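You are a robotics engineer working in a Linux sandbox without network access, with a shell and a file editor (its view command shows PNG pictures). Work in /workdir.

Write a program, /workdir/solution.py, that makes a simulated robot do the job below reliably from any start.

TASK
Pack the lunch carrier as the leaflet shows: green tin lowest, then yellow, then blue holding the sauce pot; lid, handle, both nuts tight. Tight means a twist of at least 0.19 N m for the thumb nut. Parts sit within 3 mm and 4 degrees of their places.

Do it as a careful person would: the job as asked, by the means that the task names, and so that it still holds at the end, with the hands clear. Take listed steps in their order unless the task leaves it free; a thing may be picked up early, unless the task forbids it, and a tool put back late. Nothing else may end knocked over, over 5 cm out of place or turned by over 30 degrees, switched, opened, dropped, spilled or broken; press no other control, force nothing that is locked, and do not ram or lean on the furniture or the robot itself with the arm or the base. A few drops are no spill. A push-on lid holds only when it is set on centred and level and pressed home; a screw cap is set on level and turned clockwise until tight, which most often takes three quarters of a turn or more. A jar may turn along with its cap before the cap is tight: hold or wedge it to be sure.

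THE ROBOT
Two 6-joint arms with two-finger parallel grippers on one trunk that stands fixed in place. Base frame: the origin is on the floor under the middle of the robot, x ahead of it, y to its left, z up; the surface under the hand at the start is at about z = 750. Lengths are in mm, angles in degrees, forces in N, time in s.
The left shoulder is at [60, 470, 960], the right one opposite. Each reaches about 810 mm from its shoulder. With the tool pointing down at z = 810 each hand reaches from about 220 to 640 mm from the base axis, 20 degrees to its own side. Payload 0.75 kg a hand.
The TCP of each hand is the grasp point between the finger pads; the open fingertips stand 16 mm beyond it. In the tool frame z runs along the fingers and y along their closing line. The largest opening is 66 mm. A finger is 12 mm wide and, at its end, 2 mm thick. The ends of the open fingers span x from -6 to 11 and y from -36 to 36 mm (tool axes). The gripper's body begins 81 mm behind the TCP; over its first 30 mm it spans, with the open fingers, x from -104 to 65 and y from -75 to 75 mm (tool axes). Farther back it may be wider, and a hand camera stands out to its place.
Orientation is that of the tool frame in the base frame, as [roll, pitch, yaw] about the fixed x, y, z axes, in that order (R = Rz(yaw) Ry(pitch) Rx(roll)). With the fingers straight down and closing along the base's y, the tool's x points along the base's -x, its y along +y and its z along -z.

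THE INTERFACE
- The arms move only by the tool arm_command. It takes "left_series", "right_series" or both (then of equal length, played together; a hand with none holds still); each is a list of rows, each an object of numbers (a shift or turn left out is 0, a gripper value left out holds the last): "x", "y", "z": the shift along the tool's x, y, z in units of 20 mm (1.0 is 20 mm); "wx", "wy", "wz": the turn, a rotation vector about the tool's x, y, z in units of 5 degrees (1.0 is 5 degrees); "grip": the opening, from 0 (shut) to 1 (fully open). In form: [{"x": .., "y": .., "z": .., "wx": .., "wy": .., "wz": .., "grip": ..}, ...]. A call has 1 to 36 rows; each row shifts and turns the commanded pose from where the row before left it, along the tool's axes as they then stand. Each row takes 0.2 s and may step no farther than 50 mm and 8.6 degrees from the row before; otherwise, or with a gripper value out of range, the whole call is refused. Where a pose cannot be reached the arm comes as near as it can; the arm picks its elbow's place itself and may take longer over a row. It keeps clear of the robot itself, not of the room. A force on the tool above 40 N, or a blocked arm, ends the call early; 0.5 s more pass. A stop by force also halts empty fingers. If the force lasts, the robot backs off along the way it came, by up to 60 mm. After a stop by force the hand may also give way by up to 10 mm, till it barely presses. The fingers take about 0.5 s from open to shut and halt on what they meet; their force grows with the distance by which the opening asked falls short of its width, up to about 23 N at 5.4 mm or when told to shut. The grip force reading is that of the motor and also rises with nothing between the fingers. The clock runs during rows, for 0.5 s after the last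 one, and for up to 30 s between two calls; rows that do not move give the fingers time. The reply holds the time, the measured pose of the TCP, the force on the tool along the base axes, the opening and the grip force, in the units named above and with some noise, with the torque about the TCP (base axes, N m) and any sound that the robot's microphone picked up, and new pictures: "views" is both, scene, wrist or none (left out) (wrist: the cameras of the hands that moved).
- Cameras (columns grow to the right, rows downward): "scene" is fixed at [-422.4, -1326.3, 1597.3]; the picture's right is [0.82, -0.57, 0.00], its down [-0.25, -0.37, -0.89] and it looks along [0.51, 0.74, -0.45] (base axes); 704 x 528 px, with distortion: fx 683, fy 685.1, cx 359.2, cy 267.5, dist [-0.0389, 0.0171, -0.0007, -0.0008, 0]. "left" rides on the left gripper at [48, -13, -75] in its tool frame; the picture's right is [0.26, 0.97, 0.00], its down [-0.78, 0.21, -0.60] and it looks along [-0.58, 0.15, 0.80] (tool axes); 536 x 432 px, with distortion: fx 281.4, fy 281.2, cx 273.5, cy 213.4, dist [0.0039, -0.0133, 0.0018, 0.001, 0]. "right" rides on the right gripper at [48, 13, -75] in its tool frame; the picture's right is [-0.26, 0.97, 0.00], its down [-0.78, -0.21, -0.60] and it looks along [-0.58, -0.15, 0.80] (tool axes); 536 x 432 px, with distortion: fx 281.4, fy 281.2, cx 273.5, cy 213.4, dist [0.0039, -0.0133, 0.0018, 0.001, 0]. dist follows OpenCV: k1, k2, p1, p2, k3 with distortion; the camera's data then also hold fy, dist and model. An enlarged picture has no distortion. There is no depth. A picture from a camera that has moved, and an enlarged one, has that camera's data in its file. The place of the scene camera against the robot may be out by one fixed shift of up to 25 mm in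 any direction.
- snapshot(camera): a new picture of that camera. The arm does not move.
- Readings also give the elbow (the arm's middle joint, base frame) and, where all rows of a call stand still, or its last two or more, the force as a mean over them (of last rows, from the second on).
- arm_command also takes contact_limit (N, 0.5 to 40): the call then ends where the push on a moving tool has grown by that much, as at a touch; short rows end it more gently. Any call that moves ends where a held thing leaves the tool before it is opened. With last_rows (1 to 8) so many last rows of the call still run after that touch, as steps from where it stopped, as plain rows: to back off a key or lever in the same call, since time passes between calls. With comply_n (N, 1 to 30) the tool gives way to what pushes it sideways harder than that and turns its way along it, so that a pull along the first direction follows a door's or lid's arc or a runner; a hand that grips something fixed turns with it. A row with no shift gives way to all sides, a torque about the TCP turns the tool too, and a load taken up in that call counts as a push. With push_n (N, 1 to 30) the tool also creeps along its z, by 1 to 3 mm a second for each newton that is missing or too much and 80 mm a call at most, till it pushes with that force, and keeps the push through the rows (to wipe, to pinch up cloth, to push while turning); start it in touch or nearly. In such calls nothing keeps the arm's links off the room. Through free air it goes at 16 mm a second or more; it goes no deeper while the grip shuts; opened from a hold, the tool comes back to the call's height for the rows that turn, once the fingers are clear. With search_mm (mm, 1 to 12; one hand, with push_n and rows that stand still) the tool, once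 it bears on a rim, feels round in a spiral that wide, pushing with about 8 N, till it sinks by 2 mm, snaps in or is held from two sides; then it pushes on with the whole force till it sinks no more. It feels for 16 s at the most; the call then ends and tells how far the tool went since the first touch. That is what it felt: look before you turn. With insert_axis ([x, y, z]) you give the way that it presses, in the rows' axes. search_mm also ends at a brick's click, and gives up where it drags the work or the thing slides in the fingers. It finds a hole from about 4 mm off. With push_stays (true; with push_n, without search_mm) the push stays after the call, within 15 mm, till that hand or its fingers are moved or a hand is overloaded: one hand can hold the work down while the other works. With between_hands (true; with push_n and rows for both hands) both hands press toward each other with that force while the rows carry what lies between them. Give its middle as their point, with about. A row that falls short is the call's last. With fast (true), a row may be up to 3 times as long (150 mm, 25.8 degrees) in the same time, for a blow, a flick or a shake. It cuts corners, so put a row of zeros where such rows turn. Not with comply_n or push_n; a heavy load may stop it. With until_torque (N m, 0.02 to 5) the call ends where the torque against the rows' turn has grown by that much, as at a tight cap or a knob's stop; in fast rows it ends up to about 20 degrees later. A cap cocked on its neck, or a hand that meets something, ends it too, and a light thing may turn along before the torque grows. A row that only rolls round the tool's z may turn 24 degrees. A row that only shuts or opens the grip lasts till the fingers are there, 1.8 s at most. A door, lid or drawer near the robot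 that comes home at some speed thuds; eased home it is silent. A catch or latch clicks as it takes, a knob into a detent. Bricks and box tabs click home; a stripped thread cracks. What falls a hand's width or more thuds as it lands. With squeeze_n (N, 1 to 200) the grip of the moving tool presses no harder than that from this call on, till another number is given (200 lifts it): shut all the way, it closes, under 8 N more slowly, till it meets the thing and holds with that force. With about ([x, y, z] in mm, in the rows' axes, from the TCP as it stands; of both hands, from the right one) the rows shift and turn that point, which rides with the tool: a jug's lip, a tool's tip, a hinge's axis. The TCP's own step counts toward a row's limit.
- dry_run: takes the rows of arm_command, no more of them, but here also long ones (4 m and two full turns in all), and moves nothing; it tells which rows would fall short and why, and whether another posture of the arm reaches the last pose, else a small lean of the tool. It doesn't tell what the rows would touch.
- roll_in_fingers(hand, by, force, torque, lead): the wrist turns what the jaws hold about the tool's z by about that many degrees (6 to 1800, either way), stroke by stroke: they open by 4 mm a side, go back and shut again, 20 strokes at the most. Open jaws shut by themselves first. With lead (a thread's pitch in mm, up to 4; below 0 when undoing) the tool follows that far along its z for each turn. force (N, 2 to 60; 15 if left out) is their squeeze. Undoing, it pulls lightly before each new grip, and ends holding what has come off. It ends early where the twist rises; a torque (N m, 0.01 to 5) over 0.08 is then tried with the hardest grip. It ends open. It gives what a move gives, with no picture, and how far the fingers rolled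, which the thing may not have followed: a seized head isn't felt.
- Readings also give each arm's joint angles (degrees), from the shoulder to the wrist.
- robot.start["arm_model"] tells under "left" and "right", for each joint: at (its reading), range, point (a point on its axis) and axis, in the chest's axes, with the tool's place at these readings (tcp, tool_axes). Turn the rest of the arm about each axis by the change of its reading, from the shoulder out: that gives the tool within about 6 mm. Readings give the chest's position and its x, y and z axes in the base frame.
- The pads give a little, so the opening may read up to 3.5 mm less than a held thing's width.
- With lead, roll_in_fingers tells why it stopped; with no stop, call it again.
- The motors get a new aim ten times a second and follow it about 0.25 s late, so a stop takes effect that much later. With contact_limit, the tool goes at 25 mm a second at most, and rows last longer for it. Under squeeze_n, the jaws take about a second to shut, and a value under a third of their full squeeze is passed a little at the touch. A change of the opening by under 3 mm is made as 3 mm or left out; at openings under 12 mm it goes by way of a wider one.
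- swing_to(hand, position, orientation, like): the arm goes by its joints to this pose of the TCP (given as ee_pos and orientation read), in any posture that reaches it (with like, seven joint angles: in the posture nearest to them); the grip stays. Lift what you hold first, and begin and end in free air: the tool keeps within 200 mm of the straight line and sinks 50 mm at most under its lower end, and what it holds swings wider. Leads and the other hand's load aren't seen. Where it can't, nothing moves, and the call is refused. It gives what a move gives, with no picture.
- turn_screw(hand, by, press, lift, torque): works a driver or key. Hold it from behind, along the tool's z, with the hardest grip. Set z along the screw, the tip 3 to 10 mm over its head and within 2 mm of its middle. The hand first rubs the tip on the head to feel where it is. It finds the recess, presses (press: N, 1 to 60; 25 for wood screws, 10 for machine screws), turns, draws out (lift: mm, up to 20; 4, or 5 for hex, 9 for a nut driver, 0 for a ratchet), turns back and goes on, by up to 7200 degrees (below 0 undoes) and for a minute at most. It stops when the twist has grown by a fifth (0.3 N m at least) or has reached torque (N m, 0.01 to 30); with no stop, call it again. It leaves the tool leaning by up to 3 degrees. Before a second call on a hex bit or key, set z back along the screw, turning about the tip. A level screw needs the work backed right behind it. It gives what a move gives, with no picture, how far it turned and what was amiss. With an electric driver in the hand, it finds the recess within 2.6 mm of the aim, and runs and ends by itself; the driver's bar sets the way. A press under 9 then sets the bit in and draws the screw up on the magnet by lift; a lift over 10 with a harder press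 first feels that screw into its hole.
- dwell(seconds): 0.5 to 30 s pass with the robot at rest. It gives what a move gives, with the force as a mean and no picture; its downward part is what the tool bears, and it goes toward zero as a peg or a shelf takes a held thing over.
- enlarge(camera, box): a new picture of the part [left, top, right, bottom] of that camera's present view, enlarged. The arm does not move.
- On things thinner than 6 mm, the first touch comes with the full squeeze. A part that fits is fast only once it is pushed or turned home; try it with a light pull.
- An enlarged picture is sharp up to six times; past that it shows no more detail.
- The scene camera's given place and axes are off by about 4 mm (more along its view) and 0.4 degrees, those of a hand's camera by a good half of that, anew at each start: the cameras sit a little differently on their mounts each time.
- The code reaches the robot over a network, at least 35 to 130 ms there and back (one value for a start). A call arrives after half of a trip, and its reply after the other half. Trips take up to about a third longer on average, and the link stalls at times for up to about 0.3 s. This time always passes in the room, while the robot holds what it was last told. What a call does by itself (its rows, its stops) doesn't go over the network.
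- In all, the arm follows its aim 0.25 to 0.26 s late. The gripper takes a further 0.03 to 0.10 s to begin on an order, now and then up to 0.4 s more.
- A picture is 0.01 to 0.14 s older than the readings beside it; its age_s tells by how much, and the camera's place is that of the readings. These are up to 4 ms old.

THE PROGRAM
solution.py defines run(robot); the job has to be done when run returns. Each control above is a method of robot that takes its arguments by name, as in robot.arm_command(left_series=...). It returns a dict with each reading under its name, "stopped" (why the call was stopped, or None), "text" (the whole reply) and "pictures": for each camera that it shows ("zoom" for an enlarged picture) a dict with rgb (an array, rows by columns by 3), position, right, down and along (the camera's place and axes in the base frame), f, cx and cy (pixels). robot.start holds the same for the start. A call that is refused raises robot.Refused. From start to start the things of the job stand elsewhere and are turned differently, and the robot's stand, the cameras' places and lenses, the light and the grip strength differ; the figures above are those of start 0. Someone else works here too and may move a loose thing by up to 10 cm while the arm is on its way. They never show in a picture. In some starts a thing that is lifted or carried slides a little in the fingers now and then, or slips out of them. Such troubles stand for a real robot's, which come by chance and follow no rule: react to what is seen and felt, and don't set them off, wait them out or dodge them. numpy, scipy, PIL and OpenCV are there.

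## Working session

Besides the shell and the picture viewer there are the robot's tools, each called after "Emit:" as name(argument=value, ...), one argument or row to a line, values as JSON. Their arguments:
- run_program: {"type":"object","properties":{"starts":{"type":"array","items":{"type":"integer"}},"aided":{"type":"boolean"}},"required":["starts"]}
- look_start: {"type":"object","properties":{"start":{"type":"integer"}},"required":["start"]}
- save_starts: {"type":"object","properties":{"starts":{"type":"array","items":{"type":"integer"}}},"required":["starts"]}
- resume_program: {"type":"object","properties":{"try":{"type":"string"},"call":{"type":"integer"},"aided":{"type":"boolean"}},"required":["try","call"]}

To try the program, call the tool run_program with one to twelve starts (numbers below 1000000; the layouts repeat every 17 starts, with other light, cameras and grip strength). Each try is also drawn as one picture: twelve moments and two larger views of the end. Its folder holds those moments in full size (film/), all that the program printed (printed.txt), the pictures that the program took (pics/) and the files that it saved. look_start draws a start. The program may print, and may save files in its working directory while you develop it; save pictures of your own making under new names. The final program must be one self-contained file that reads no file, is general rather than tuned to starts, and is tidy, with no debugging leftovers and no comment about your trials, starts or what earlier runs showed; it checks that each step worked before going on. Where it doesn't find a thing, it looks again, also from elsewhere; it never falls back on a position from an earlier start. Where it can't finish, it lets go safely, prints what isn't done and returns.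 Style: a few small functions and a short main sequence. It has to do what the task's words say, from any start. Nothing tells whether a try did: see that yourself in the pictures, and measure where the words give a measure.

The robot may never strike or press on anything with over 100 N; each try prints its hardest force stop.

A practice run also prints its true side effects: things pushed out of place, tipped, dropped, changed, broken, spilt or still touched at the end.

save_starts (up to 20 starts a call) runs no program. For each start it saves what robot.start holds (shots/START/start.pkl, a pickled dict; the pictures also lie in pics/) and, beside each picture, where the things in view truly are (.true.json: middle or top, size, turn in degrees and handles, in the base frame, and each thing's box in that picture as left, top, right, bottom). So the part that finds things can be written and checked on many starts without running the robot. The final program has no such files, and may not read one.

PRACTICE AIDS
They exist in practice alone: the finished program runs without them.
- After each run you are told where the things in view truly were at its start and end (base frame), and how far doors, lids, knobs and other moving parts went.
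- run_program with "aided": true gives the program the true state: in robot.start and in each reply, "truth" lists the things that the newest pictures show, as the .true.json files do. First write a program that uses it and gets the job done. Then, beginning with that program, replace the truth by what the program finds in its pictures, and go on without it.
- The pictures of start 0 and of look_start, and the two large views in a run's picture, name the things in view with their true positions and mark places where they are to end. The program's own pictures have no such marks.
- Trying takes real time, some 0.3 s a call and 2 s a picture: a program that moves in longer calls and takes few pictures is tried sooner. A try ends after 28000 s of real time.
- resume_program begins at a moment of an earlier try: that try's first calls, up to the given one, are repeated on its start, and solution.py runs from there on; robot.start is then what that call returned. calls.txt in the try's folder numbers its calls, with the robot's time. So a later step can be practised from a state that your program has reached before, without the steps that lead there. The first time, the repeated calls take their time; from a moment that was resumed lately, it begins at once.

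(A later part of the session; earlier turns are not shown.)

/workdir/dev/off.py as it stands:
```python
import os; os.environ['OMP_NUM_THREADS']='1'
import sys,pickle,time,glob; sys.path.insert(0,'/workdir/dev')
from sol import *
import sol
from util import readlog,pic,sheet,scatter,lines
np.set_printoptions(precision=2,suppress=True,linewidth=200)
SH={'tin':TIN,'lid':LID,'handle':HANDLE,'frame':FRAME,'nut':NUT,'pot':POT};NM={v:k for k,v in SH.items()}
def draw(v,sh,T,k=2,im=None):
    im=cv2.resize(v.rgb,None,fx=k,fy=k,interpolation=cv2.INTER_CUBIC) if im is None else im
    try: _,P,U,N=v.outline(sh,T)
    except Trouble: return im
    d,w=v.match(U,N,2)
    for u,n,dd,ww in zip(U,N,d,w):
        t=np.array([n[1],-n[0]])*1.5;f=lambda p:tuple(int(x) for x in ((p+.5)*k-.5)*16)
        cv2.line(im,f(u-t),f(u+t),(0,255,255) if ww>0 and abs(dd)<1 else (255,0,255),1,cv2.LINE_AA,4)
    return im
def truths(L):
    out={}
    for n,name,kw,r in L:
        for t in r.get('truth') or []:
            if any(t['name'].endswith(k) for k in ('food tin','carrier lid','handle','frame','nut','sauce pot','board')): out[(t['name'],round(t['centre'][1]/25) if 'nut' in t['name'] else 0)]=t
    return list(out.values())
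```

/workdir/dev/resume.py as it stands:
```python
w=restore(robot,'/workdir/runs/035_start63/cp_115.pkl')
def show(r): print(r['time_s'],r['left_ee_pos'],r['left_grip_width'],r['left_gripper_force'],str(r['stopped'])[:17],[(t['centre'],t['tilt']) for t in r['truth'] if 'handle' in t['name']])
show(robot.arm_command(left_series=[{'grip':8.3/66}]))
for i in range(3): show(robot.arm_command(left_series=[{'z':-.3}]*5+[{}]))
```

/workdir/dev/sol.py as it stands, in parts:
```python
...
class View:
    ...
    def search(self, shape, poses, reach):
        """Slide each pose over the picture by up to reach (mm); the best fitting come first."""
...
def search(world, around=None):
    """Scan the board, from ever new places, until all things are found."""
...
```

```bash
cd /workdir; cat src/j_*.py src/k_*.py src/l_*.py
```

```text
# ------------------------------------------------------------------------------ handling


def go_to(world, arm, T):
    q = arm.joints(T)
    if q is None:
        raise Trouble(f"out of the {arm.side} arm's reach")
    travel(world, arm, q)
    arm.check_load()


def trim(arm, miss, across, along):
    """Ease the tool on until it misses by no more than so many mm across and in height.

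    miss gives the sideways misses and, last, that in height.  The wrist, which has little
    friction, makes up for the former, and the shoulder for the latter.
    """
    for attempt in range(20):
        error, patience = miss(arm.q), 1.07 ** attempt
        level = abs(error[-1]) < along * patience
        if level and abs(error[:-1]).max() < across * patience:
            return
        J = np.transpose([(miss(arm.q + joint / 10) - error) * 10 for joint in np.eye(6)])
        step, wrist = DIP * (0 if level else -0.85 * error[-1] / J[-1, 1]), J[:-1, 3:]
        step[3:] = inv(wrist.T @ wrist + 0.1 * np.eye(3)) @ -wrist.T @ (error + J @ step)[:-1]
        arm.ease(np.clip(step, -2, 2))
        arm.check_load()
    raise Trouble(f"the {arm.side} hand does not get to its place")


def come_down(arm, T):
    """Bring the empty fingers down to a pose."""
    arm.glide(raised(T, 20), 6)
    arm.glide(raised(T, 1), 4, learn=0)
    trim(arm, lambda q: apply(arm.tool(q) - T, 10 * Z), 1, 1.3)


def approach(world, thing, hold):
    """Take a last look at a thing and bring the open fingers down round it."""
    arm, planned = hold.arm, standing(thing) @ hold.grasp
    arm.grip(opening_for(thing.shape))
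    go_to(world, arm, raised(planned, LIFT))
    if not look(world, arm, thing):
        raise Lost(thing)
    tool = standing(thing) @ hold.grasp
    if norm(six(inv(planned) @ tool)) > 8:
        raise Trouble(f"the {thing.name} has moved")
    come_down(arm, tool)
    return tool


def pick(world, thing, hold):
    """Grip a thing and lift it."""
    arm = hold.arm
    park(world, arm.other)
    tool = approach(world, thing, hold)
    arm.grip(0)
    arm.load = thing
    world.put(thing, thing.where(), arm)
    arm.check_load()
    arm.glide(raised(tool, 25))
    arm.glide(raised(tool, LIFT))
    arm.check_load()


def release(world, arm, thing, holder=None):
    arm.load = None
    world.put(thing, thing.where(), holder)
    arm.grip(opening_for(thing.shape))


def set_down(world, arm, tool):
    """Bring the tool to a pose at which its load stands on the board, and let go."""
    thing = arm.load
    go_to(world, arm, raised(tool, LIFT))
    arm.glide(raised(tool, 15))
    arm.glide(raised(tool, -1), 3, learn=0)
    arm.check_load()
    release(world, arm, thing)
    arm.glide(raised(tool, LIFT), 8)
    T = righted(thing.shape, thing.where())
    world.put(thing, raised(T, BOARD_TOP - T[2, 3]))
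    if not look(world, arm, thing):
        raise Lost(thing)


def shift(world, thing, choices, wanted=()):
    """Make the first of some moves that can be made, or first move away what lies in its way.

    wanted lists the places that are being cleared.  Tells whether anything has been moved.
    """
    def elsewhere(poses, crowd):
        taken = [overlap(blocker.shape, poses, *place) for place in [*places, (FRAME, world.site)]]
        return BARRED * sum(taken) + (BARRED if wanted else 2) * crowd

    for hold, blockers in islice(choices, 8):
        if not blockers:
            review(world, [t for t in world.loose() if norm((t.where() - hold.place)[:2, 3]) < 200])
            pick(world, thing, hold)
            set_down(world, hold.arm, hold.place @ hold.grasp)
            return True
        blocker, places = blockers[0], [*wanted, (thing.shape, hold.place)]
        if shift(world, blocker, moves(world, blocker, elsewhere), places):
            return True
    return False


# ------------------------------------------------------------------------------- the job

SEATS = {"green tin": 6.3, "yellow tin": 44.4, "blue tin": 82.5, "sauce pot": 12.4,
         "lid": 120.6, "handle": 140.6, "nut": 149}  # heights over the foot of the part's base
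RING_TOP = 20
HOVER = 30
STROKE = 310  # by which the wrist turns a nut at a time
PITCH = 1
THREAD = 5.3  # left to go after the stroke that starts a nut
TORQUE = 0.26  # N m, well over the 0.19 asked for


def seats(world, part):
    """The poses in its base at which a part may end.  The first nut takes the rod on the right."""
    place = SEATS[part.name] * Z
    if part.shape is NUT:
        taken = [nut.local()[0, 3] for nut in world.stacked()[6:] if nut is not part]
        place -= np.copysign(ROD_X, [*taken, world.frame.where()[1, 0]][0]) * X
    return [pose(place, yaw * Z) for yaw in range(0, 360, 60 if part.shape.small else 180)]


def entry_height(part):
    """How far above its seat a part meets the rods, or the pot its ring."""
    return (RING_TOP if part.shape is POT else ROD_TOP) - SEATS[part.name] - HOLE_FOOT[part.shape]


@contextmanager
def foreseeing(world, site, part):
    """Plan for a while as if the frame stood at a site and it were this part's turn."""
    before = [(thing, thing.local, thing.holder) for thing in world.things]
    world.frame.local = Guess(site.copy)
    for earlier in world.parts[:world.parts.index(part)]:
        if earlier in world.loose():
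            earlier.local, earlier.holder = Guess(seats(world, earlier)[0].copy), world.base(earlier)
    try:
        yield
    finally:
        for thing, local, holder in before:
            thing.local, thing.holder = local, holder


def fitting(world, part, holds):
    """Those of the holds by which a part can be put in its place, the best first."""
    goals = [world.base(part).where() @ seat for seat in seats(world, part)]
    upright = [h for h in holds if part.shape is not NUT or angle(h.grasp[:3, 2], -Z) < 1]
    return usable(world, part, upright, goals, entry_height(part) + HOVER)


def direct_holds(world, part):
    """The holds that take a part from where it lies straight to its place."""
    return fitting(world, part, takes(world, part)) if part.flat or not part.shape.small else []


def relays(world, part, site, roundabout=True):
    """Moves of a part to where a direct hold brings it to the frame at a site.

    Roundabout moves follow: to where a hand that could fit the part can at least get it,
    or just nearer to the robot.
    """
    def suits(T):
        with foreseeing(world, site, part):
            return usable(world, part, gives, [T], spare=2 * SPARE)

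    with foreseeing(world, site, part):
        gives = fitting(world, part, all_holds(world, part))
    yield from moves(world, part, lambda poses, crowd: crowd + 2 * strain(gives, poses)
                     + BARRED * overlap(part.shape, poses, FRAME, site), suits)
    if roundabout:
        arms = {hold.arm for hold in gives} - {hold.arm for hold in takes(world, part)}
        gets = [hold for hold in all_holds(world, part) if hold.arm in arms]
        yield from moves(world, part, lambda poses, crowd: crowd + strain(gets, poses),
                         lambda T: usable(world, part, gets, [T], spare=2 * SPARE))
        far = norm(part.where()[:2, 3]) - 100
        yield from moves(world, part, lambda poses, crowd:
                         crowd + BARRED * (norm(poses[:, :2, 3], axis=1) > far))


def workable(world, site, spare=SPARE + 2):
    """Whether at a site one hand can turn each nut from above while the other holds the carrier."""
    with foreseeing(world, site, world.parts[6]):
        return rods_in_reach(world, site, 3 * (spare - SPARE)) and all(
            list(lug_holds(world, site @ pose((x, 0, SEATS["nut"])), spare)) for x in (ROD_X, -ROD_X))


def choose_site(world):
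    """Choose where the frame is to stand: best between the arms, with a rod toward each."""
    def cost(poses, crowd):
        farther = np.max([reach(arm, poses) for arm in world.arms], 0, initial=585)
        askew = poses[:, 0, 0] ** 2
        return BARRED * ~rods_in_reach(world, poses, 6) + crowd + farther / 50 + 3 * askew

    review(world, world.things)
    world.site = world.frame.where()
    if workable(world, world.site):
        return True
    for hold, _ in moves(world, world.frame, cost, lambda T: workable(world, T)):
        world.site = hold.place
        return True
    raise Trouble("no place for the frame within reach")


def prepare(world, part):
    """Move a low part now if the packed frame would later be in the way of getting it."""
    site = world.site
    with foreseeing(world, site, part):
        if not overlap(part.shape, part.where(), FRAME, site):
            if direct_holds(world, part) or any(relays(world, part, site, roundabout=False)):
                return True
    return not shift(world, part, relays(world, part, site))


def place_frame(world):
    """Take a step toward having the frame at its site; tells whether it is there now."""
    def cost(poses, _):
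        return norm((poses - world.site)[:, :2] * (ROD_X, 0, 0, 1), axis=(1, 2)) / 8

    if workable(world, world.frame.where(), SPARE):
        return True
    if not shift(world, world.frame, moves(world, world.frame, cost, lambda T: workable(world, T))):
        raise Trouble("no place for the frame within reach")
    return False


def tool_for(world, part, seat, height):
    """The tool pose that holds a part at a height above its seat."""
    return world.base(part).where() @ raised(seat, height) @ inv(part.local())


def off_seat(world, part, seat):
    """How far a part is beside its seat, how far above it, and how much it is tilted."""
    T = inv(world.base(part).where() @ seat) @ part.where()
    points = np.outer((1, -1), X) * ROD_X * (not part.shape.small)
    return norm((apply(T, points) - points)[:, :2], axis=1).max(), T[2, 3], angle(T[:3, 2], Z)


def line_up(world, arm, part, seat):
    """Hold a part so that a dip of the shoulder alone will take its holes onto the rods."""
    entry = entry_height(part)
    arm.glide(tool_for(world, part, seat, entry + HOVER - 5))
    measure(world, arm.other, part)
    holes = np.outer((1, -1), X) * ROD_X * (not part.shape.small) + HOLE_FOOT[part.shape] * Z
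    dip = DIP * np.degrees(1 / reach(arm, part.where()))

    def miss(q):
        ends = apply(world.base(part).where() @ raised(seat, entry), holes)
        now, then = (apply(arm.tool(p) @ part.local(), holes) - ends for p in (q, q + dip))
        landing = now + (then - now) * now[:, 2:] / (now - then)[:, 2:]
        return np.r_[landing[:, :2].flat, now[:, 2].min() - 6]

    tool = tool_for(world, part, seat, entry)
    arm.glide(arm.tool(arm.line(tool, tool, 1)[0] - 18 * dip), learn=0)
    for within in (1, 0.3):
        trim(arm, miss, within, 2.5)
        look(world, arm.other, part)
        off_seat(world, part, seat)
    return dip


def jiggle(arm, size):
    """Move the tool to and fro by its wrist, so that its load drops into place."""
    star = arm.sway(ring(size, 0, count=7)[np.arange(8) * 3 % 7, :2])
    arm.follow([*(arm.goal + star.repeat(2, axis=0)), arm.goal], learn=0)


def seated(world, part, seat):
    limits = (4, 3, 3.5) if part.shape.small else (2.6, 1.5, 1.7)
    return np.less(off_seat(world, part, seat), limits).all()


def settle(world, arm, part, seat):
    """Shake a part into its seat, let go, and see that it is there."""
    for size in (2, 3, 4, 5):
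        arm.grip(0)
        jiggle(arm, size)
        release(world, arm, part, world.base(part))
        if not (part.shape.small and look(world, arm, part) and seated(world, part, seat)):
            measure(world, arm.other, part)
        if seated(world, part, seat):
            return arm.glide(raised(arm.tool(arm.goal), entry_height(part) + HOVER), 8)
    raise Trouble(f"the {part.name} does not sit right")


def slide_on(world, arm, part, seat):
    """Thread a part on the rods, see that they have gone in, and let it down along them."""
    entry = entry_height(part)
    for _ in range(5):
        dip = line_up(world, arm, part, seat)
        for _ in range(2):
            arm.ease(dip * max(0, off_seat(world, part, seat)[1] - entry + 10))
        seen = look(world, arm if part.shape.small else arm.other, part)
        _, start, tilt = off_seat(world, part, seat)
        if seen and start + min(part.shape.size, ROD_X) * np.radians(tilt) < entry - 4:
            for height in np.linspace(start, min(start, 8), int(abs(start) / 30) + 2)[1:]:
                arm.glide(tool_for(world, part, seat, height), 4, learn=0.6)
            arm.glide(tool_for(world, part, seat, -5), 3, learn=0)
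            return settle(world, arm, part, seat)
    raise Trouble(f"the {part.name} does not go in")


def wound_back(arm, T, grasp):
    """The turn about a nut's axis, at pose T, that leaves the wrist a full stroke to go."""
    return pose(turn=(arm.sign * arm.solve(T @ grasp)[5] + STROKE / 2) * Z)


def start_nut(world, arm, nut, seat):
    """Press a nut on the end of its rod and turn it until it sinks onto the thread."""
    entry = entry_height(nut)
    for _ in range(5):
        dip = line_up(world, arm, nut, seat)
        arm.ease(dip * (off_seat(world, nut, seat)[1] - entry + 9))
        arm.roll(STROKE / 2, dip)
        arm.check_load()
        look(world, arm, nut)
        beside, height, _ = off_seat(world, nut, seat)
        if beside < 9 and height < entry - 4:
            release(world, arm, nut, world.frame)
        arm.glide(raised(arm.tool(arm.goal), LIFT))
        if not arm.load:
            return
        arm.roll(-STROKE / 2)
    raise Trouble("the nut does not go on its rod")


def fit_part(world, part):
    """Take one step toward having the part in its place; tells whether it is there now."""
    if part in world.stacked():
        return refit(world, part)
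    if not (world.stacked() or place_frame(world)):
        return False
    for hold in direct_holds(world, part):
        seat = inv(world.base(part).where()) @ hold.place
        if part.shape is NUT:
            seat = seat @ wound_back(hold.arm, hold.place, hold.grasp)
        pick(world, part, hold)
        go_to(world, hold.arm, tool_for(world, part, seat, entry_height(part) + HOVER))
        (start_nut if part.shape is NUT else slide_on)(world, hold.arm, part, seat)
        return True
    if not shift(world, part, relays(world, part, world.frame.where())):
        raise Trouble(f"no way to bring the {part.name} to the frame")
    return False


def refit(world, part):
    """Go back to a part that is on the frame but has not been seen to sit right."""
    for hold in takes(world, part)[:part.shape is not NUT]:
        seat = max(seats(world, part), key=lambda T: T[:3, 0] @ part.local()[:3, 0])
        park(world, hold.arm.other)
        approach(world, part, hold)
        settle(world, hold.arm, part, seat)
    return True


def on_thread(world, nut):
    """Set the guess of a nut's height by how far it has been turned."""
    height = SEATS["nut"] + max(0, THREAD - PITCH * nut.turned / 360)
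    T = world.frame.where() @ pose((*nut.local()[:2, 3], height))
    world.put(nut, T, world.frame, (6, 6, 0.4, 0.7, 0.7, 15))


def reach_for(world, arm, nut):
    """Bring the fingers round a nut on its rod, ready for a stroke."""
    grasp = grasps(NUT)[0]
    on_thread(world, nut)
    approach(world, nut, Hold(arm, wound_back(arm, nut.where(), grasp) @ grasp))


def stroke(world, arm, nut):
    """Turn a nut on by one stroke, or until it is tight, and wind back; tells how far it went."""
    arm.grip(0)
    if abs(arm.width + 1.5 - GRIP_WIDTH[NUT]) > 2.5:
        raise Trouble("the fingers have missed the nut")
    lead = DIP * np.degrees(PITCH * STROKE / 360 / reach(arm, nut.where()))
    arm.roll(STROKE / 2, lead, until_torque=TORQUE)
    turn = arm.sign * arm.goal[5] + STROKE / 2
    nut.turned += turn
    arm.grip(opening_for(NUT))
    arm.roll(-STROKE / 2, learn=0.5)
    on_thread(world, nut)
    look(world, arm, nut)
    trim(arm, lambda q: apply(arm.tool(q) - nut.where() @ grasps(NUT)[0], PAD), 1.3, 1.5)
    return turn


def run_down(world, nut):
    """Turn a nut nearly home.  Tight too early, it would lever up the other end of the lid."""
    arm = world.nearer_arm(nut.where()[:3, 3])
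    park(world, arm.other)
    reach_for(world, arm, nut)
    while PITCH * nut.turned / 360 < THREAD - 1.4 and stroke(world, arm, nut) > STROKE - 5:
        pass
    arm.glide(raised(arm.tool(arm.goal), LIFT))
    return True


def lug_holds(world, T, spare=SPARE):
    """Tool poses that grip a lug of the carrier below the sweep of the hand on a nut at T."""
    arm, lid = world.nearer_arm(T[:3, 3]).other, world.parts[4]
    holds = [Hold(arm, grasp) for grasp in grasps(LID, (45, 60, 75, 88)) if abs(grasp[1, 1]) > 0.9]
    for hold in usable(world, lid, holds, [raised(lid.where(), h) for h in (-22, -60)], 0, spare):
        tool = hold.place @ hold.grasp
        x, y, z = apply(inv(T) @ tool, hand_shape(OPEN).skin).T
        clear = (np.hypot(x, y) > np.minimum(25 + 0.8 * z, 125)).all()
        if clear and arm.joints(tool @ pose(-LIFT * Z)) is not None:
            yield tool


@contextmanager
def carrier_held(world, arm, nut):
    """Keep the carrier from turning along with a nut for a while."""
    tool = next(lug_holds(world, nut.where()), None)
    if tool is None:
        raise Trouble("no way to hold the carrier")
    arm.grip(opening_for(LID))
    go_to(world, arm, tool @ pose(-LIFT * Z))
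    arm.glide(tool @ pose(-20 * Z))
    arm.glide(tool, 4, learn=0)
    trim(arm, lambda q: apply(arm.tool(q) - tool, PAD), 1.5, 3)
    arm.grip(0)
    try:
        if arm.width < GRIP_WIDTH[LID] / 2:
            raise Lost(world.frame)
        yield
    finally:
        arm.grip(opening_for(LID))
        arm.glide(tool @ pose(-LIFT * Z))


def tighten(world, nut):
    """Turn a nut until, with a fresh grip, it stops the wrist almost at once."""
    arm = world.nearer_arm(nut.where()[:3, 3])
    park(world, arm)
    measure(world, arm.other, world.parts[4])
    with carrier_held(world, arm.other, nut):
        reach_for(world, arm, nut)
        tight = any(stroke(world, arm, nut) < 30 for _ in range(5))
        arm.glide(raised(arm.tool(arm.goal), LIFT))
    if tight and PITCH * nut.turned / 360 < THREAD - 2.5:
        raise Trouble("the nut has jammed before it is home")
    return tight


# ---------------------------------------------------------------- when something goes wrong


def put_aside(world, arm):
    """Set what a hand holds down at the nearest free spot."""
    thing = arm.load
    poses, crowd = spots(world, thing)
    hold = Hold(arm, inv(thing.local()), roll=arm.q[5])
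    for T in islice(cheapest(poses, BARRED * crowd + detour(thing, poses)), 300):
        for move in usable(world, thing, [hold], turns_of(thing.shape, T)):
            return set_down(world, arm, move.place @ move.grasp)
    raise Trouble(f"no room to set down the {thing.name}")


def over_frame(world, part):
    return norm((part.where() - world.frame.where())[:2, 3]) < ROD_X + 15


def back_off(world, arm):
    """Open a hand that holds no load, and lift it clear of the rods and of what is round it."""
    if not arm.load and arm.opening == 0:
        arm.grip(min(OPEN, arm.width + 12))
    height = LIFT
    if arm.load in world.parts and over_frame(world, arm.load):
        height = BOARD_TOP + ROD_TOP + HOVER - arm.load.where()[2, 3]
    if arm.opening != OPEN and arm.reading[2, 3] < BOARD_TOP + 230:
        arm.follow([lifted(arm, arm.goal, h) for h in np.arange(4, max(height, 5), 4)])


def find_carrier(world):
    """Find the frame again by the uppermost large part on it."""
    top = [part for part in world.stacked() if not part.shape.small][-1]
    T = top.where()
    for arm in world.arms * 2:
        park(world, arm.other)
        face(world, arm, T[:3, 3], [(top, T)], (45, 80), (300, 360))
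        view = snap(world, arm, top, T, 60)
        view.bodies = world.bodies(*world.things)
        fit = view.find(top.shape, [T @ pose(turn=a * Z) for a in range(-60, 61, 4)], 100, 5, CERTAIN)
        if fit:
            world.put(world.frame, fit.T @ inv(top.local()))
            return measure(world, arm, top)
    raise Trouble("cannot find the carrier")


def find_again(world, thing):
    """Look for a lost thing: on the frame, if it may have fallen there, and then on the board."""
    if world.stacked() and thing in (world.frame, *world.stacked()):
        return find_carrier(world)
    place = thing.where()[:3, 3]
    if thing.holder and thing in world.parts and over_frame(world, thing):
        world.put(thing, world.base(thing).where() @ seats(world, thing)[0], world.base(thing))
        with suppress(Trouble):
            return review(world, [thing])
    thing.local = thing.holder = None
    return search(world, place)


def recover(world, trouble):
    """Get the hands free and clear, and find again what was lost."""
    lost = trouble.thing if isinstance(trouble, Lost) and trouble.thing.local else None
    for arm in world.arms:
        if arm.load and not arm.holds_load():
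            arm.load = None
        back_off(world, arm)
    for thing in world.things:
        if thing.holder in world.arms and thing.holder.load:
            park(world, thing.holder.other)
            put_aside(world, thing.holder)
        elif thing.holder in world.arms:
            find_again(world, thing)
    if lost and (lost in world.loose() or lost in world.stacked()):
        find_again(world, lost)
    search(world)
    if world.setbacks > 1 and not lost:
        review(world, world.loose())


def persist(world, step, *arguments):
    """Repeat a step until it tells that it is done, recovering from what goes wrong."""
    trouble, world.setbacks = None, 0
    for _ in takewhile(lambda _: world.setbacks < 7, range(16)):
        try:
            if trouble:
                recover(world, trouble)
            trouble = None
            if step(world, *arguments):
                return True
        except (Trouble, world.robot.Refused) as error:
            trouble, world.setbacks = error, world.setbacks + 1
            print(error)
    return False


def withdraw(world):
    for arm in world.arms:
        park(world, arm)
    return True


def run(robot):
    world = World(robot)
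    *parts, first, second = world.parts
    steps = [("find the parts", survey), ("choose a place for the frame", choose_site),
             *((f"lay the {part.name} ready", prepare, part) for part in world.parts[3:]),
             *((f"put on the {part.name}", fit_part, part) for part in parts),
             ("put on the first nut", fit_part, first), ("run it down", run_down, first),
             ("put on the second nut", fit_part, second), ("run it down", run_down, second),
             ("tighten the second nut", tighten, second), ("tighten the first nut", tighten, first)]
    while steps and persist(world, *steps[0][1:]):
        steps.pop(0)
    if steps:
        print("Not done: " + "; ".join(name for name, *_ in steps))
        with suppress(Trouble):
            recover(world, None)
    persist(world, withdraw)
```

```bash
cd /workdir; ls dev; cat dev/log.py; echo ------; cat dev/dbg.py; echo -----; cat dev/ed.py; cat dev/mk.py
```

```text
all0.py
base0.py
call.py
data.py
dbg.py
dims.py
ed.py
fitdims.py
fits.py
kin.py
lay.py
log.py
mk.py
mock.py
mockall.sh
mocklib.py
moved.py
nutx.py
off.py
qs.py
quick.py
resume.py
show.sh
sights.py
sol.py
t_survey.py
times.py
tr.sh
track.py
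util.py
vis0.py
x.py
import pickle, time, os, sys
np.set_printoptions(precision=2,suppress=True,linewidth=200)
cv2.setNumThreads(1)
try:
    import threadpoolctl; threadpoolctl.threadpool_limits(1)
except Exception: pass
T0=time.time();LIMIT=4500
class Log:
    def __init__(s,robot): s.r=robot;s.start=robot.start;s.Refused=robot.Refused;s.f=open('log.pkl','wb');s.n=0;s.t=0;s.dump('start',{},robot.start)
    def dump(s,name,kw,r):
        pickle.dump((s.n,name,kw,{k:(v if k!='pictures' else {c:{a:(b if a!='rgb' else cv2.imencode('.jpg',b,[1,97,cv2.IMWRITE_JPEG_SAMPLING_FACTOR,cv2.IMWRITE_JPEG_SAMPLING_FACTOR_444])[1]) for a,b in p.items()} for c,p in v.items()}) for k,v in r.items()}),s.f);s.f.flush()
    def __getattr__(s,name):
        def call(**kw):
            if time.time()-T0>LIMIT: raise RuntimeError('real time')
            t0=time.time();r=getattr(s.r,name)(**kw);r['real']=time.time()-t0;s.n+=1;s.t=r.get('time_s',s.t);s.last=r;s.dump(name,kw,r)
            return r
        return call
------
import traceback
DBG=open('dbg.txt','w');G={}
def D(*a):
    r=G.get('r');print('%4d %6.0f'%(r.n,r.t) if r else '',*a,file=DBG,flush=True)
def truth_of(thing):
    T=thing.where();c=apply(T,(0,0,{TIN:21.3,LID:10,HANDLE:22.7,FRAME:81,NUT:7,POT:11.5}[thing.shape]))
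    tt=[t for t in getattr(G['r'],'last',{}).get('truth') or [] if t['name'].replace(' food','').endswith(thing.name) and 'pitcher' not in t['name']]
    if not tt: return ''
    t=min(tt,key=lambda t:norm(c-t['centre']))
    yaw=np.degrees(np.arctan2(T[1,0],T[0,0]))
    return 'err %s yaw %.1f tilt %.1f/%s z %s'%((c-t['centre']).round(1),(yaw-t['yaw']+90)%180-90 if not thing.shape.small else 0,angle(T[:3,2],Z),t['tilt'],t['foot_top_z'])
def draw(v,sh,T,k=1):
    im=cv2.resize(v.rgb,None,fx=k,fy=k,interpolation=cv2.INTER_CUBIC)
    try: _,P,U,N=v.outline(sh,T)
    except Trouble: return im
    d,w=v.match(U,N,2)
    for u,n,dd,ww in zip(U,N,d,w):
        t=np.array([n[1],-n[0]])*1.5;f=lambda p:tuple(int(x) for x in ((p+.5)*k-.5)*16)
        cv2.line(im,f(u-t),f(u+t),(0,255,255) if ww>0 and abs(dd)<1 else (255,0,255),1,cv2.LINE_AA,4)
    return im
os.makedirs('fits',exist_ok=True)
def wrap(name,before=None,after=None,owner=None):
    f=getattr(owner,name) if owner else globals().get(name)
    if f is None: return
    def g(*a,**k):
        if before: before(*a,**k)
        try: r=f(*a,**k)
        except Trouble as e:
            if not hasattr(e,'told'): e.told=1;D('!!',name,e)
            raise
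        if after: after(r,*a,**k)
        return r
    setattr(owner,name,g) if owner else globals().__setitem__(name,g)
def fit_after(r,v,sh,T): G.setdefault('fits',[]).append(r)
def find_before(v,sh,poses,*a,**k): G['fits']=[]
def find_after(r,v,sh,poses,*a,**k):
    b=r or max(G['fits'],key=lambda f:f.share,default=None)
    cv2.imwrite('fits/%04d%s.jpg'%(G['r'].n,'' if r else '_no'),draw(v,sh,b.T if b else poses[0])[...,::-1],[1,85])
    nm=lambda sh:([k for k,s in globals().items() if s is sh]+[o for o in range(70) if hand_shape(o) is sh])[0];C=inv(v.T)
    with open('sights.pkl','ab') as f: pickle.dump((G['r'].n,nm(sh),v.T,C@poses[0],b and (C@b.T,b.share),[(nm(s),C@T) for s,T in v.bodies]),f)
    if not r: D('  no fit',[k for k,s in globals().items() if s is sh][0],poses[0][:3,3].round(),b and '%.2f/%d'%(b.share,b.count))
wrap('fit',None,fit_after,View);wrap('find',find_before,find_after,View)
def note_after(r,w,a,t,v,f): D('  saw',t.name,a.side[0],'%.2f/%d'%(f.share,f.count),'n',t.sights,'flat' if t.flat else '',t.where()[:3,3].round(1),truth_of(t))
wrap('note',None,note_after)
def checkpoint(w,tag=''):
    b=w.belief;cov=cho_solve(b.equations()[0],np.eye(len(b.x))[:,:48])[:48]
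    ref=lambda h:None if h is None else 'frame' if h is w.frame else 'blue' if h is w.parts[2] else h.side
    S=dict(site=w.site,n=G['r'].n,x=b.x[:48],cov=cov,start=G['start'],board=w.board.local and w.board.where(),
      things=[(t.local and t.local(),ref(t.holder),{k:v for k,v in vars(t).items() if k not in ('local','holder','shape')}) for t in w.things],
      arms=[({k:getattr(a,k) for k in ('aim','goal','way','bias','opening','sights','q','reading','width')},a.load and w.things.index(a.load)) for a in w.arms])
    pickle.dump(S,open('cp_%d.pkl'%G['r'].n,'wb'));D('== checkpoint',tag,'cpu %.0f'%time.process_time(),'unknowns',len(b.x))
def restore(robot,path):
    S=pickle.load(open(path,'rb'));robot.start=G['start']=S['start'];robot.n=S['n'];w=World(robot);b=w.belief
    info=inv(S['cov'])-np.diag(b.sigma**-2);e,V=np.linalg.eigh(info);e=np.maximum(e,1e-6);A=np.sqrt(e)[:,None]*V.T
    m=np.linalg.solve(A.T@A,inv(S['cov'])@S['x']);b.x[:48]=S['x'];b.facts.append([lambda:A@(b.x[:48]-m),np.arange(48),A])
    w.put(w.board,S['board']);w.site=S.get('site')
    for a,(d,l) in zip(w.arms,S['arms']): vars(a).update(d);a.load=None if l is None else w.things[l]
    for t,(T,h,d) in zip(w.things,S['things']):
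        vars(t).update(d);t.holder={None:None,'frame':w.frame,'blue':w.parts[2],'left':w.arms[0],'right':w.arms[1]}[h]
        t.local=None if T is None else b.near(T,np.repeat((1,.5) if t.sights else (15,15),3))
    return w
wrap('choose_site',lambda w:checkpoint(w,'choose_site'),lambda r,w:D('SITE',six(w.site).round()))
wrap('fit_part',lambda w,p:checkpoint(w,'fit_part '+p.name))
for _n in ('slide_on','start_nut'): wrap(_n,lambda w,a,p,*r,_n=_n:checkpoint(w,_n+' '+p.name))
for _n in ('run_down','tighten'): wrap(_n,lambda w,p,_n=_n:checkpoint(w,_n+' '+p.name))
def roll_after(r,a,to,*x,**k):
    L=G['r'].last;D(' roll',a.side[0],'q6 %.0f'%(a.q[5]*a.sign),apply(a.reading,PAD).round(1),'w',a.width,'F',L.get(a.side+'_contact_force'),'Mz',L.get(a.side+'_torque')[2])
wrap('roll',None,roll_after,Arm)
wrap('pick',lambda w,t,m:D('PICK',t.name,m.arm.side,'lean %.0f'%angle(m.grasp[:3,2],-Z),six(m.grasp)[:3].round(),'->',six(m.place).round()),lambda r,w,t,m:D(' held',m.arm.width))
wrap('trim',lambda *a,**k:G.__setitem__('n0',G['r'].n),lambda r,a,m,*x,**k:D(' trimmed in',G['r'].n-G['n0'],m(a.q).round(1),'w',a.width))
wrap('off_seat',None,lambda r,w,p,s:D(' off_seat',p.name,np.round(r,1)))
wrap('scan',lambda w,a,c,s:D('SCAN',a.side,c.round()))
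wrap('release',lambda w,a,*h:D(' let go',a.width))
wrap('recover',lambda w,e:checkpoint(w,'RECOVER %s'%e))
for _n in ('face','travel','measure','shift','plan_fitting','set_down','line_up','lower','search'): wrap(_n)
wrap('send',owner=Arm)
wrap('survey',None,lambda r,w:D('SURVEYED board',six(w.board.where()).round(1),*['\n   '+str(w.belief.x[a.errors].round(1)) for a in w.arms]))
wrap('__init__',lambda w,r:G.update(w=w),owner=World)
_run=run
def run(robot):
    if time.time()-os.path.getmtime('/workdir/solution.py')>900: return print('late')
    fresh=len(robot.start.get('pictures') or {})>2;robot=G['r']=Log(robot);G['start']=robot.start
    try:
        if fresh: return _run(robot)
        globals()['robot']=robot;exec(open('/workdir/dev/resume.py').read(),globals())
    except Exception: D(traceback.format_exc());print(traceback.format_exc()[-120:])
    finally: checkpoint(G['w'],'END')
MOV=open('mov.txt','w')
def follow_after(r,a,path,*x,**k): print(G['r'].n,a.side[0],len(path),'goal',a.goal.round(1),'miss',(a.q-a.goal).round(2),'bias',a.bias.round(2),'way',a.way.astype(int),'tcp',(a.where()-a.tool(a.goal))[:3,3].round(1),file=MOV,flush=True)
wrap('follow',None,follow_after,Arm)
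-----
def _p(f):
    import glob;return f if '/' in f else glob.glob('/workdir/src/'+f+'_*.py')[0]
def sub(f,a,b,cnt=1):
    f=_p(f);s=open(f).read();assert a in s,(f,a);open(f,'w').write(s.replace(a,b,cnt))
def between(f,a,b,new):
    f=_p(f);s=open(f).read();i=s.index(a);j=s.index(b,i+1) if b else len(s);open(f,'w').write(s[:i]+new+s[j:])
import glob,sys
def source(): return ''.join(open(f).read() for f in sorted(glob.glob('/workdir/src/[a-z]_*.py')))
if __name__=='__main__':
    s=source()
    open('/workdir/dev/sol.py','w').write(s)
    for f in sys.argv[1:]: s+='\n\n'+open('/workdir/dev/'+f).read()
    open('/workdir/solution.py','w').write(s.rstrip()+'\n')
```

```bash
cd /workdir; cat dev/mocklib.py; cat dev/mockall.sh; cat dev/show.sh; cat dev/tr.sh; nproc; free -g; df -h . | tail -1
```

```text
# kinematic dry run of the planner on the true layouts
import sys; sys.path.insert(0,'/workdir/dev')
from off import *
import json
def layout(s):
    seen={}
    for f in glob.glob(f'/workdir/shots/{s}/pics/*.true.json'):
        d=json.load(open(f))
        for t in (d if isinstance(d,list) else d.get('things',d)): seen[(t['name'],tuple(t['centre']))]=t
    return list(seen.values())
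def follow(a,path,learn=1,**k): a.q=a.goal=path[-1];a.reading=a.links(a.q)[5];a.rows=getattr(a,'rows',0)+len(path)
def grip(a,o,**k): a.opening=o;a.width=o or 22
def check(a):
    if a.load: a.width=GRIP_WIDTH[a.load.shape]
Arm.follow=follow;Arm.grip=grip;Arm.check_load=check
def look(w,a,t,reach=0): t.sights+=1;t.flat=t.where()[2,2]>.995;return True
sol.look=look
out=[]
_pick=sol.pick
def pick(w,t,m):
    out.append('%s:%s%d>(%d,%d,%d)'%(t.name.split()[0],m.arm.side[0],angle(m.grasp[:3,2],-Z),*six(m.place)[[0,1,5]]) if m.place[2,3]<760 else '%s:%s%d'%(t.name.split()[0].upper(),m.arm.side[0],angle(m.grasp[:3,2],-Z)));_pick(w,t,m)
sol.pick=pick
def stroke(w,a,n): n.turned+=310;return 310 if n.turned<1600 else 5
sol.stroke=stroke
_go=sol.go_to
def go_to(w,a,T):
    if angle(T[:3,2],-Z)>44.5 and not a.load: out.append('hold:%s%d'%(a.side[0],angle(T[:3,2],-Z)))
    _go(w,a,T)
sol.go_to=go_to

_d=open('/workdir/dev/dbg.py').read();G={}
exec(_d[_d.index('def restore'):_d.index("wrap('choose_site'")])
def load(path): return restore(type('R',(),{}),path)
def setup(s,jig=0):
    rng=np.random.default_rng(s);st=pickle.load(open(f'/workdir/shots/{s%17}/start.pkl','rb'));w=World(type('R',(),{'start':st}));out.clear()
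    TT=layout(s%17);b=[t for t in TT if 'bamboo' in t['name']][0];w.put(w.board,pose([*b['centre'][:2],758],(b['yaw']+90)*Z))
    for a in w.arms: w.belief.x[a.errors[12:15]]=rng.normal(0,5,3)*(s>16)
    for t in TT:
        for th in w.missing():
            if t['name'].replace(' food','').endswith(th.name) and 'pitcher' not in t['name']:
                T=pose(t['centre'],t['tilt']*np.sign(t['centre'][0]-b['centre'][0])*Y)@pose(-t['size'][2]/2*Z,t['yaw']*Z);w.put(th,T);look(w,0,th);break
    if jig:
        th=w.things[rng.integers(9)]
        for _ in range(50):
            T=pose(np.r_[rng.uniform(-jig,jig,2),0])@th.where()
            if not in_the_way(w,th,T) and abs(T[0,3]-b['centre'][0])<115: w.put(th,T);look(w,0,th);break
    for a in w.arms: park(w,a)
    f,g=w.parts[6:]
    if f.where()[1,3]>g.where()[1,3]: f.__dict__,g.__dict__=g.__dict__,f.__dict__
    return w
sm=lambda hs:sorted({h.arm.side[0]+'%d'%round(angle(h.grasp[:3,2],-Z)) for h in hs})
cd /workdir; export OMP_NUM_THREADS=1 OPENBLAS_NUM_THREADS=1
echo "$@" | tr ' ' '\n' | xargs -P2 -n1 python dev/mock.py 2>&1 | sort -n
# show.sh RUNGLOB [from-call]
awk -v f=${2:-0} '$1+0>=f' /workdir/runs/$1*/dbg.txt | grep -v '^ *File\|\^\^\|try: r=' | cut -c1-140 | sed 's/  */ /g' | head -${3:-90}
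# tr.sh RUN:START [before] [pattern]: context of troubles
f=/workdir/runs/$(echo $1 | sed 's/:/_start/')/dbg.txt
grep -v 'checkpoint\|out of sight' $f | grep -B${2:-3} "!!.*${3:-}" | sed 's/  */ /g; s/yaw 0.0//; s/ z \[.*//; s/the commanded.*//' | cut -c1-120 | head -${4:-40}
2
               total        used        free      shared  buff/cache   available
Mem:               3           0           3           0           0           3
Swap:              0           0           0
/dev/vda        252G  7.1G   75G   9% /
```

```bash
cd /workdir; cat > tmp/st.py <<'E'
import re,glob,numpy as np,collections,sys
S=collections.defaultdict(list)
for f in sum([glob.glob('runs/%s_*/dbg.txt'%r) for r in sys.argv[1:]],[]):
    stage=''
    for l in open(f):
        m=re.search(r'== checkpoint (\S+ \S+)',l)
        if m and 'RECOVER' not in l: stage=m[1]
        m=re.search(r'saw (\S+)(?: tin| pot)? ([lr]) ([\d.]+)/(\d+)',l)
        if m: S[(stage,m[1] if m[1] not in('green','yellow','blue') else 'tin')].append(float(m[3]))
        m=re.search(r'no fit (\S+) \[.*\] ([\d.]+)/',l)
        if m: S[(stage,{'POT':'sauce'}.get(m[1],m[1].lower()))].append(float(m[2]))
for k,v in sorted(S.items()):
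    if k[0][:4] in('slid','star','run_','tigh') and len(v)>8: print(k,len(v),np.percentile(v,[2,10,25,50,75]).round(2))
E
python tmp/st.py 038; cat dev/data.py; cat dev/fits.py
```

```text
('run_down nut', 'nut') 96 [0.65 0.7  0.74 0.76 0.81]
('slide_on blue', 'frame') 88 [0.09 0.11 0.15 0.49 0.64]
('slide_on blue', 'tin') 119 [0.7  0.73 0.76 0.8  0.82]
('slide_on green', 'frame') 51 [0.59 0.63 0.66 0.7  0.74]
('slide_on green', 'tin') 87 [0.68 0.71 0.77 0.8  0.83]
('slide_on handle', 'frame') 87 [0.07 0.11 0.16 0.48 0.6 ]
('slide_on handle', 'handle') 118 [0.52 0.56 0.61 0.66 0.71]
('slide_on lid', 'frame') 45 [0.49 0.52 0.59 0.62 0.67]
('slide_on lid', 'lid') 75 [0.63 0.65 0.72 0.75 0.78]
('slide_on sauce', 'sauce') 70 [0.52 0.59 0.63 0.68 0.74]
('slide_on sauce', 'tin') 20 [0.71 0.73 0.76 0.78 0.81]
('slide_on yellow', 'frame') 53 [0.55 0.58 0.64 0.68 0.71]
('slide_on yellow', 'tin') 89 [0.67 0.7  0.74 0.78 0.8 ]
('start_nut nut', 'frame') 88 [0.08 0.1  0.21 0.56 0.63]
('start_nut nut', 'handle') 19 [0.53 0.55 0.56 0.62 0.68]
('start_nut nut', 'nut') 138 [0.28 0.42 0.5  0.6  0.89]
('tighten nut', 'frame') 72 [0.33 0.46 0.55 0.59 0.65]
('tighten nut', 'handle') 25 [0.46 0.49 0.54 0.58 0.62]
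('tighten nut', 'lid') 57 [0.27 0.49 0.59 0.67 0.75]
('tighten nut', 'nut') 63 [0.37 0.59 0.68 0.75 0.8 ]
import sys; sys.path.insert(0,'/workdir/dev')
from off import *
MID={'TIN':21.3,'LID':10,'HANDLE':22.7,'FRAME':81,'NUT':7,'POT':11.5};KEY={'TIN':'food tin','LID':'carrier lid','HANDLE':'carrier handle','FRAME':'carrier frame','NUT':'thumb nut','POT':'sauce pot'}
def shp(k): return hand_shape(k) if isinstance(k,int) else getattr(sol,k)
def sights(pat,want=lambda n,nm,T0:True):
    for d in sorted(glob.glob('/workdir/runs/'+pat.replace(':','_start'))):
        S={};f=open(d+'/sights.pkl','rb')
        while True:
            try: s=pickle.load(f);S[s[0]]=s
            except EOFError: break
        f=open(d+'/log.pkl','rb')
        while True:
            try: n,name,kw,r=pickle.load(f)
            except EOFError: break
            if n in S:
                _,nm,C,T0,b,bodies=S[n]
                if not want(n,nm,C@T0): continue
                p=dict(r['pictures']['zoom']);p['rgb']=cv2.imdecode(p['rgb'],1)
                v=View(p,Guess(C.copy),[(shp(k),C@T) for k,T in bodies])
                yield d[-11:].replace('_start',':').lstrip('/s'),n,nm,v,C@T0,b and (C@b[0],b[1]),[t for t in r.get('truth') or [] if KEY[nm.rstrip('0123456')] in t['name']]
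def error(nm,T,tt):
    if not tt: return 99,0,0
    c=apply(T,MID[nm]*Z);t=min(tt,key=lambda t:norm(c-t['centre']));yaw=np.degrees(np.arctan2(T[1,0],T[0,0]))
    return norm(c-t['centre']),0 if nm in('NUT','POT') else abs((yaw-t['yaw']+90)%180-90),abs(angle(T[:3,2],Z)-t['tilt'])
is_id=lambda T0: abs(T0[:3,:3]-np.eye(3)).max()<1e-6
# contact sheet of fit pictures: fits.py RUN n n RUN n...   (film frames with f-prefix)
import sys,glob,cv2; sys.path.insert(0,'/workdir/dev')
from util import sheet
fs=[]
for n in sys.argv[1:]:
    if ':' in n: d=glob.glob('/workdir/runs/'+n.replace(':','_start'))[0];continue
    fs+=sorted(glob.glob(f'{d}/film/*'))[int(n[1:]):][:1] if n[0]=='f' else glob.glob(f'{d}/fits/{int(n):04d}*') or glob.glob(f'{d}/pics/{int(n):03d}*png')
c=2 if len(fs) in (2,4) else 4 if len(fs)>6 else min(3,len(fs))
sheet([cv2.imread(f)[...,::-1] for f in fs],'/workdir/tmp/s.png',c,500 if len(fs)<3 else 400 if len(fs)<7 else 320,[f.split('/')[-1] for f in fs])
```

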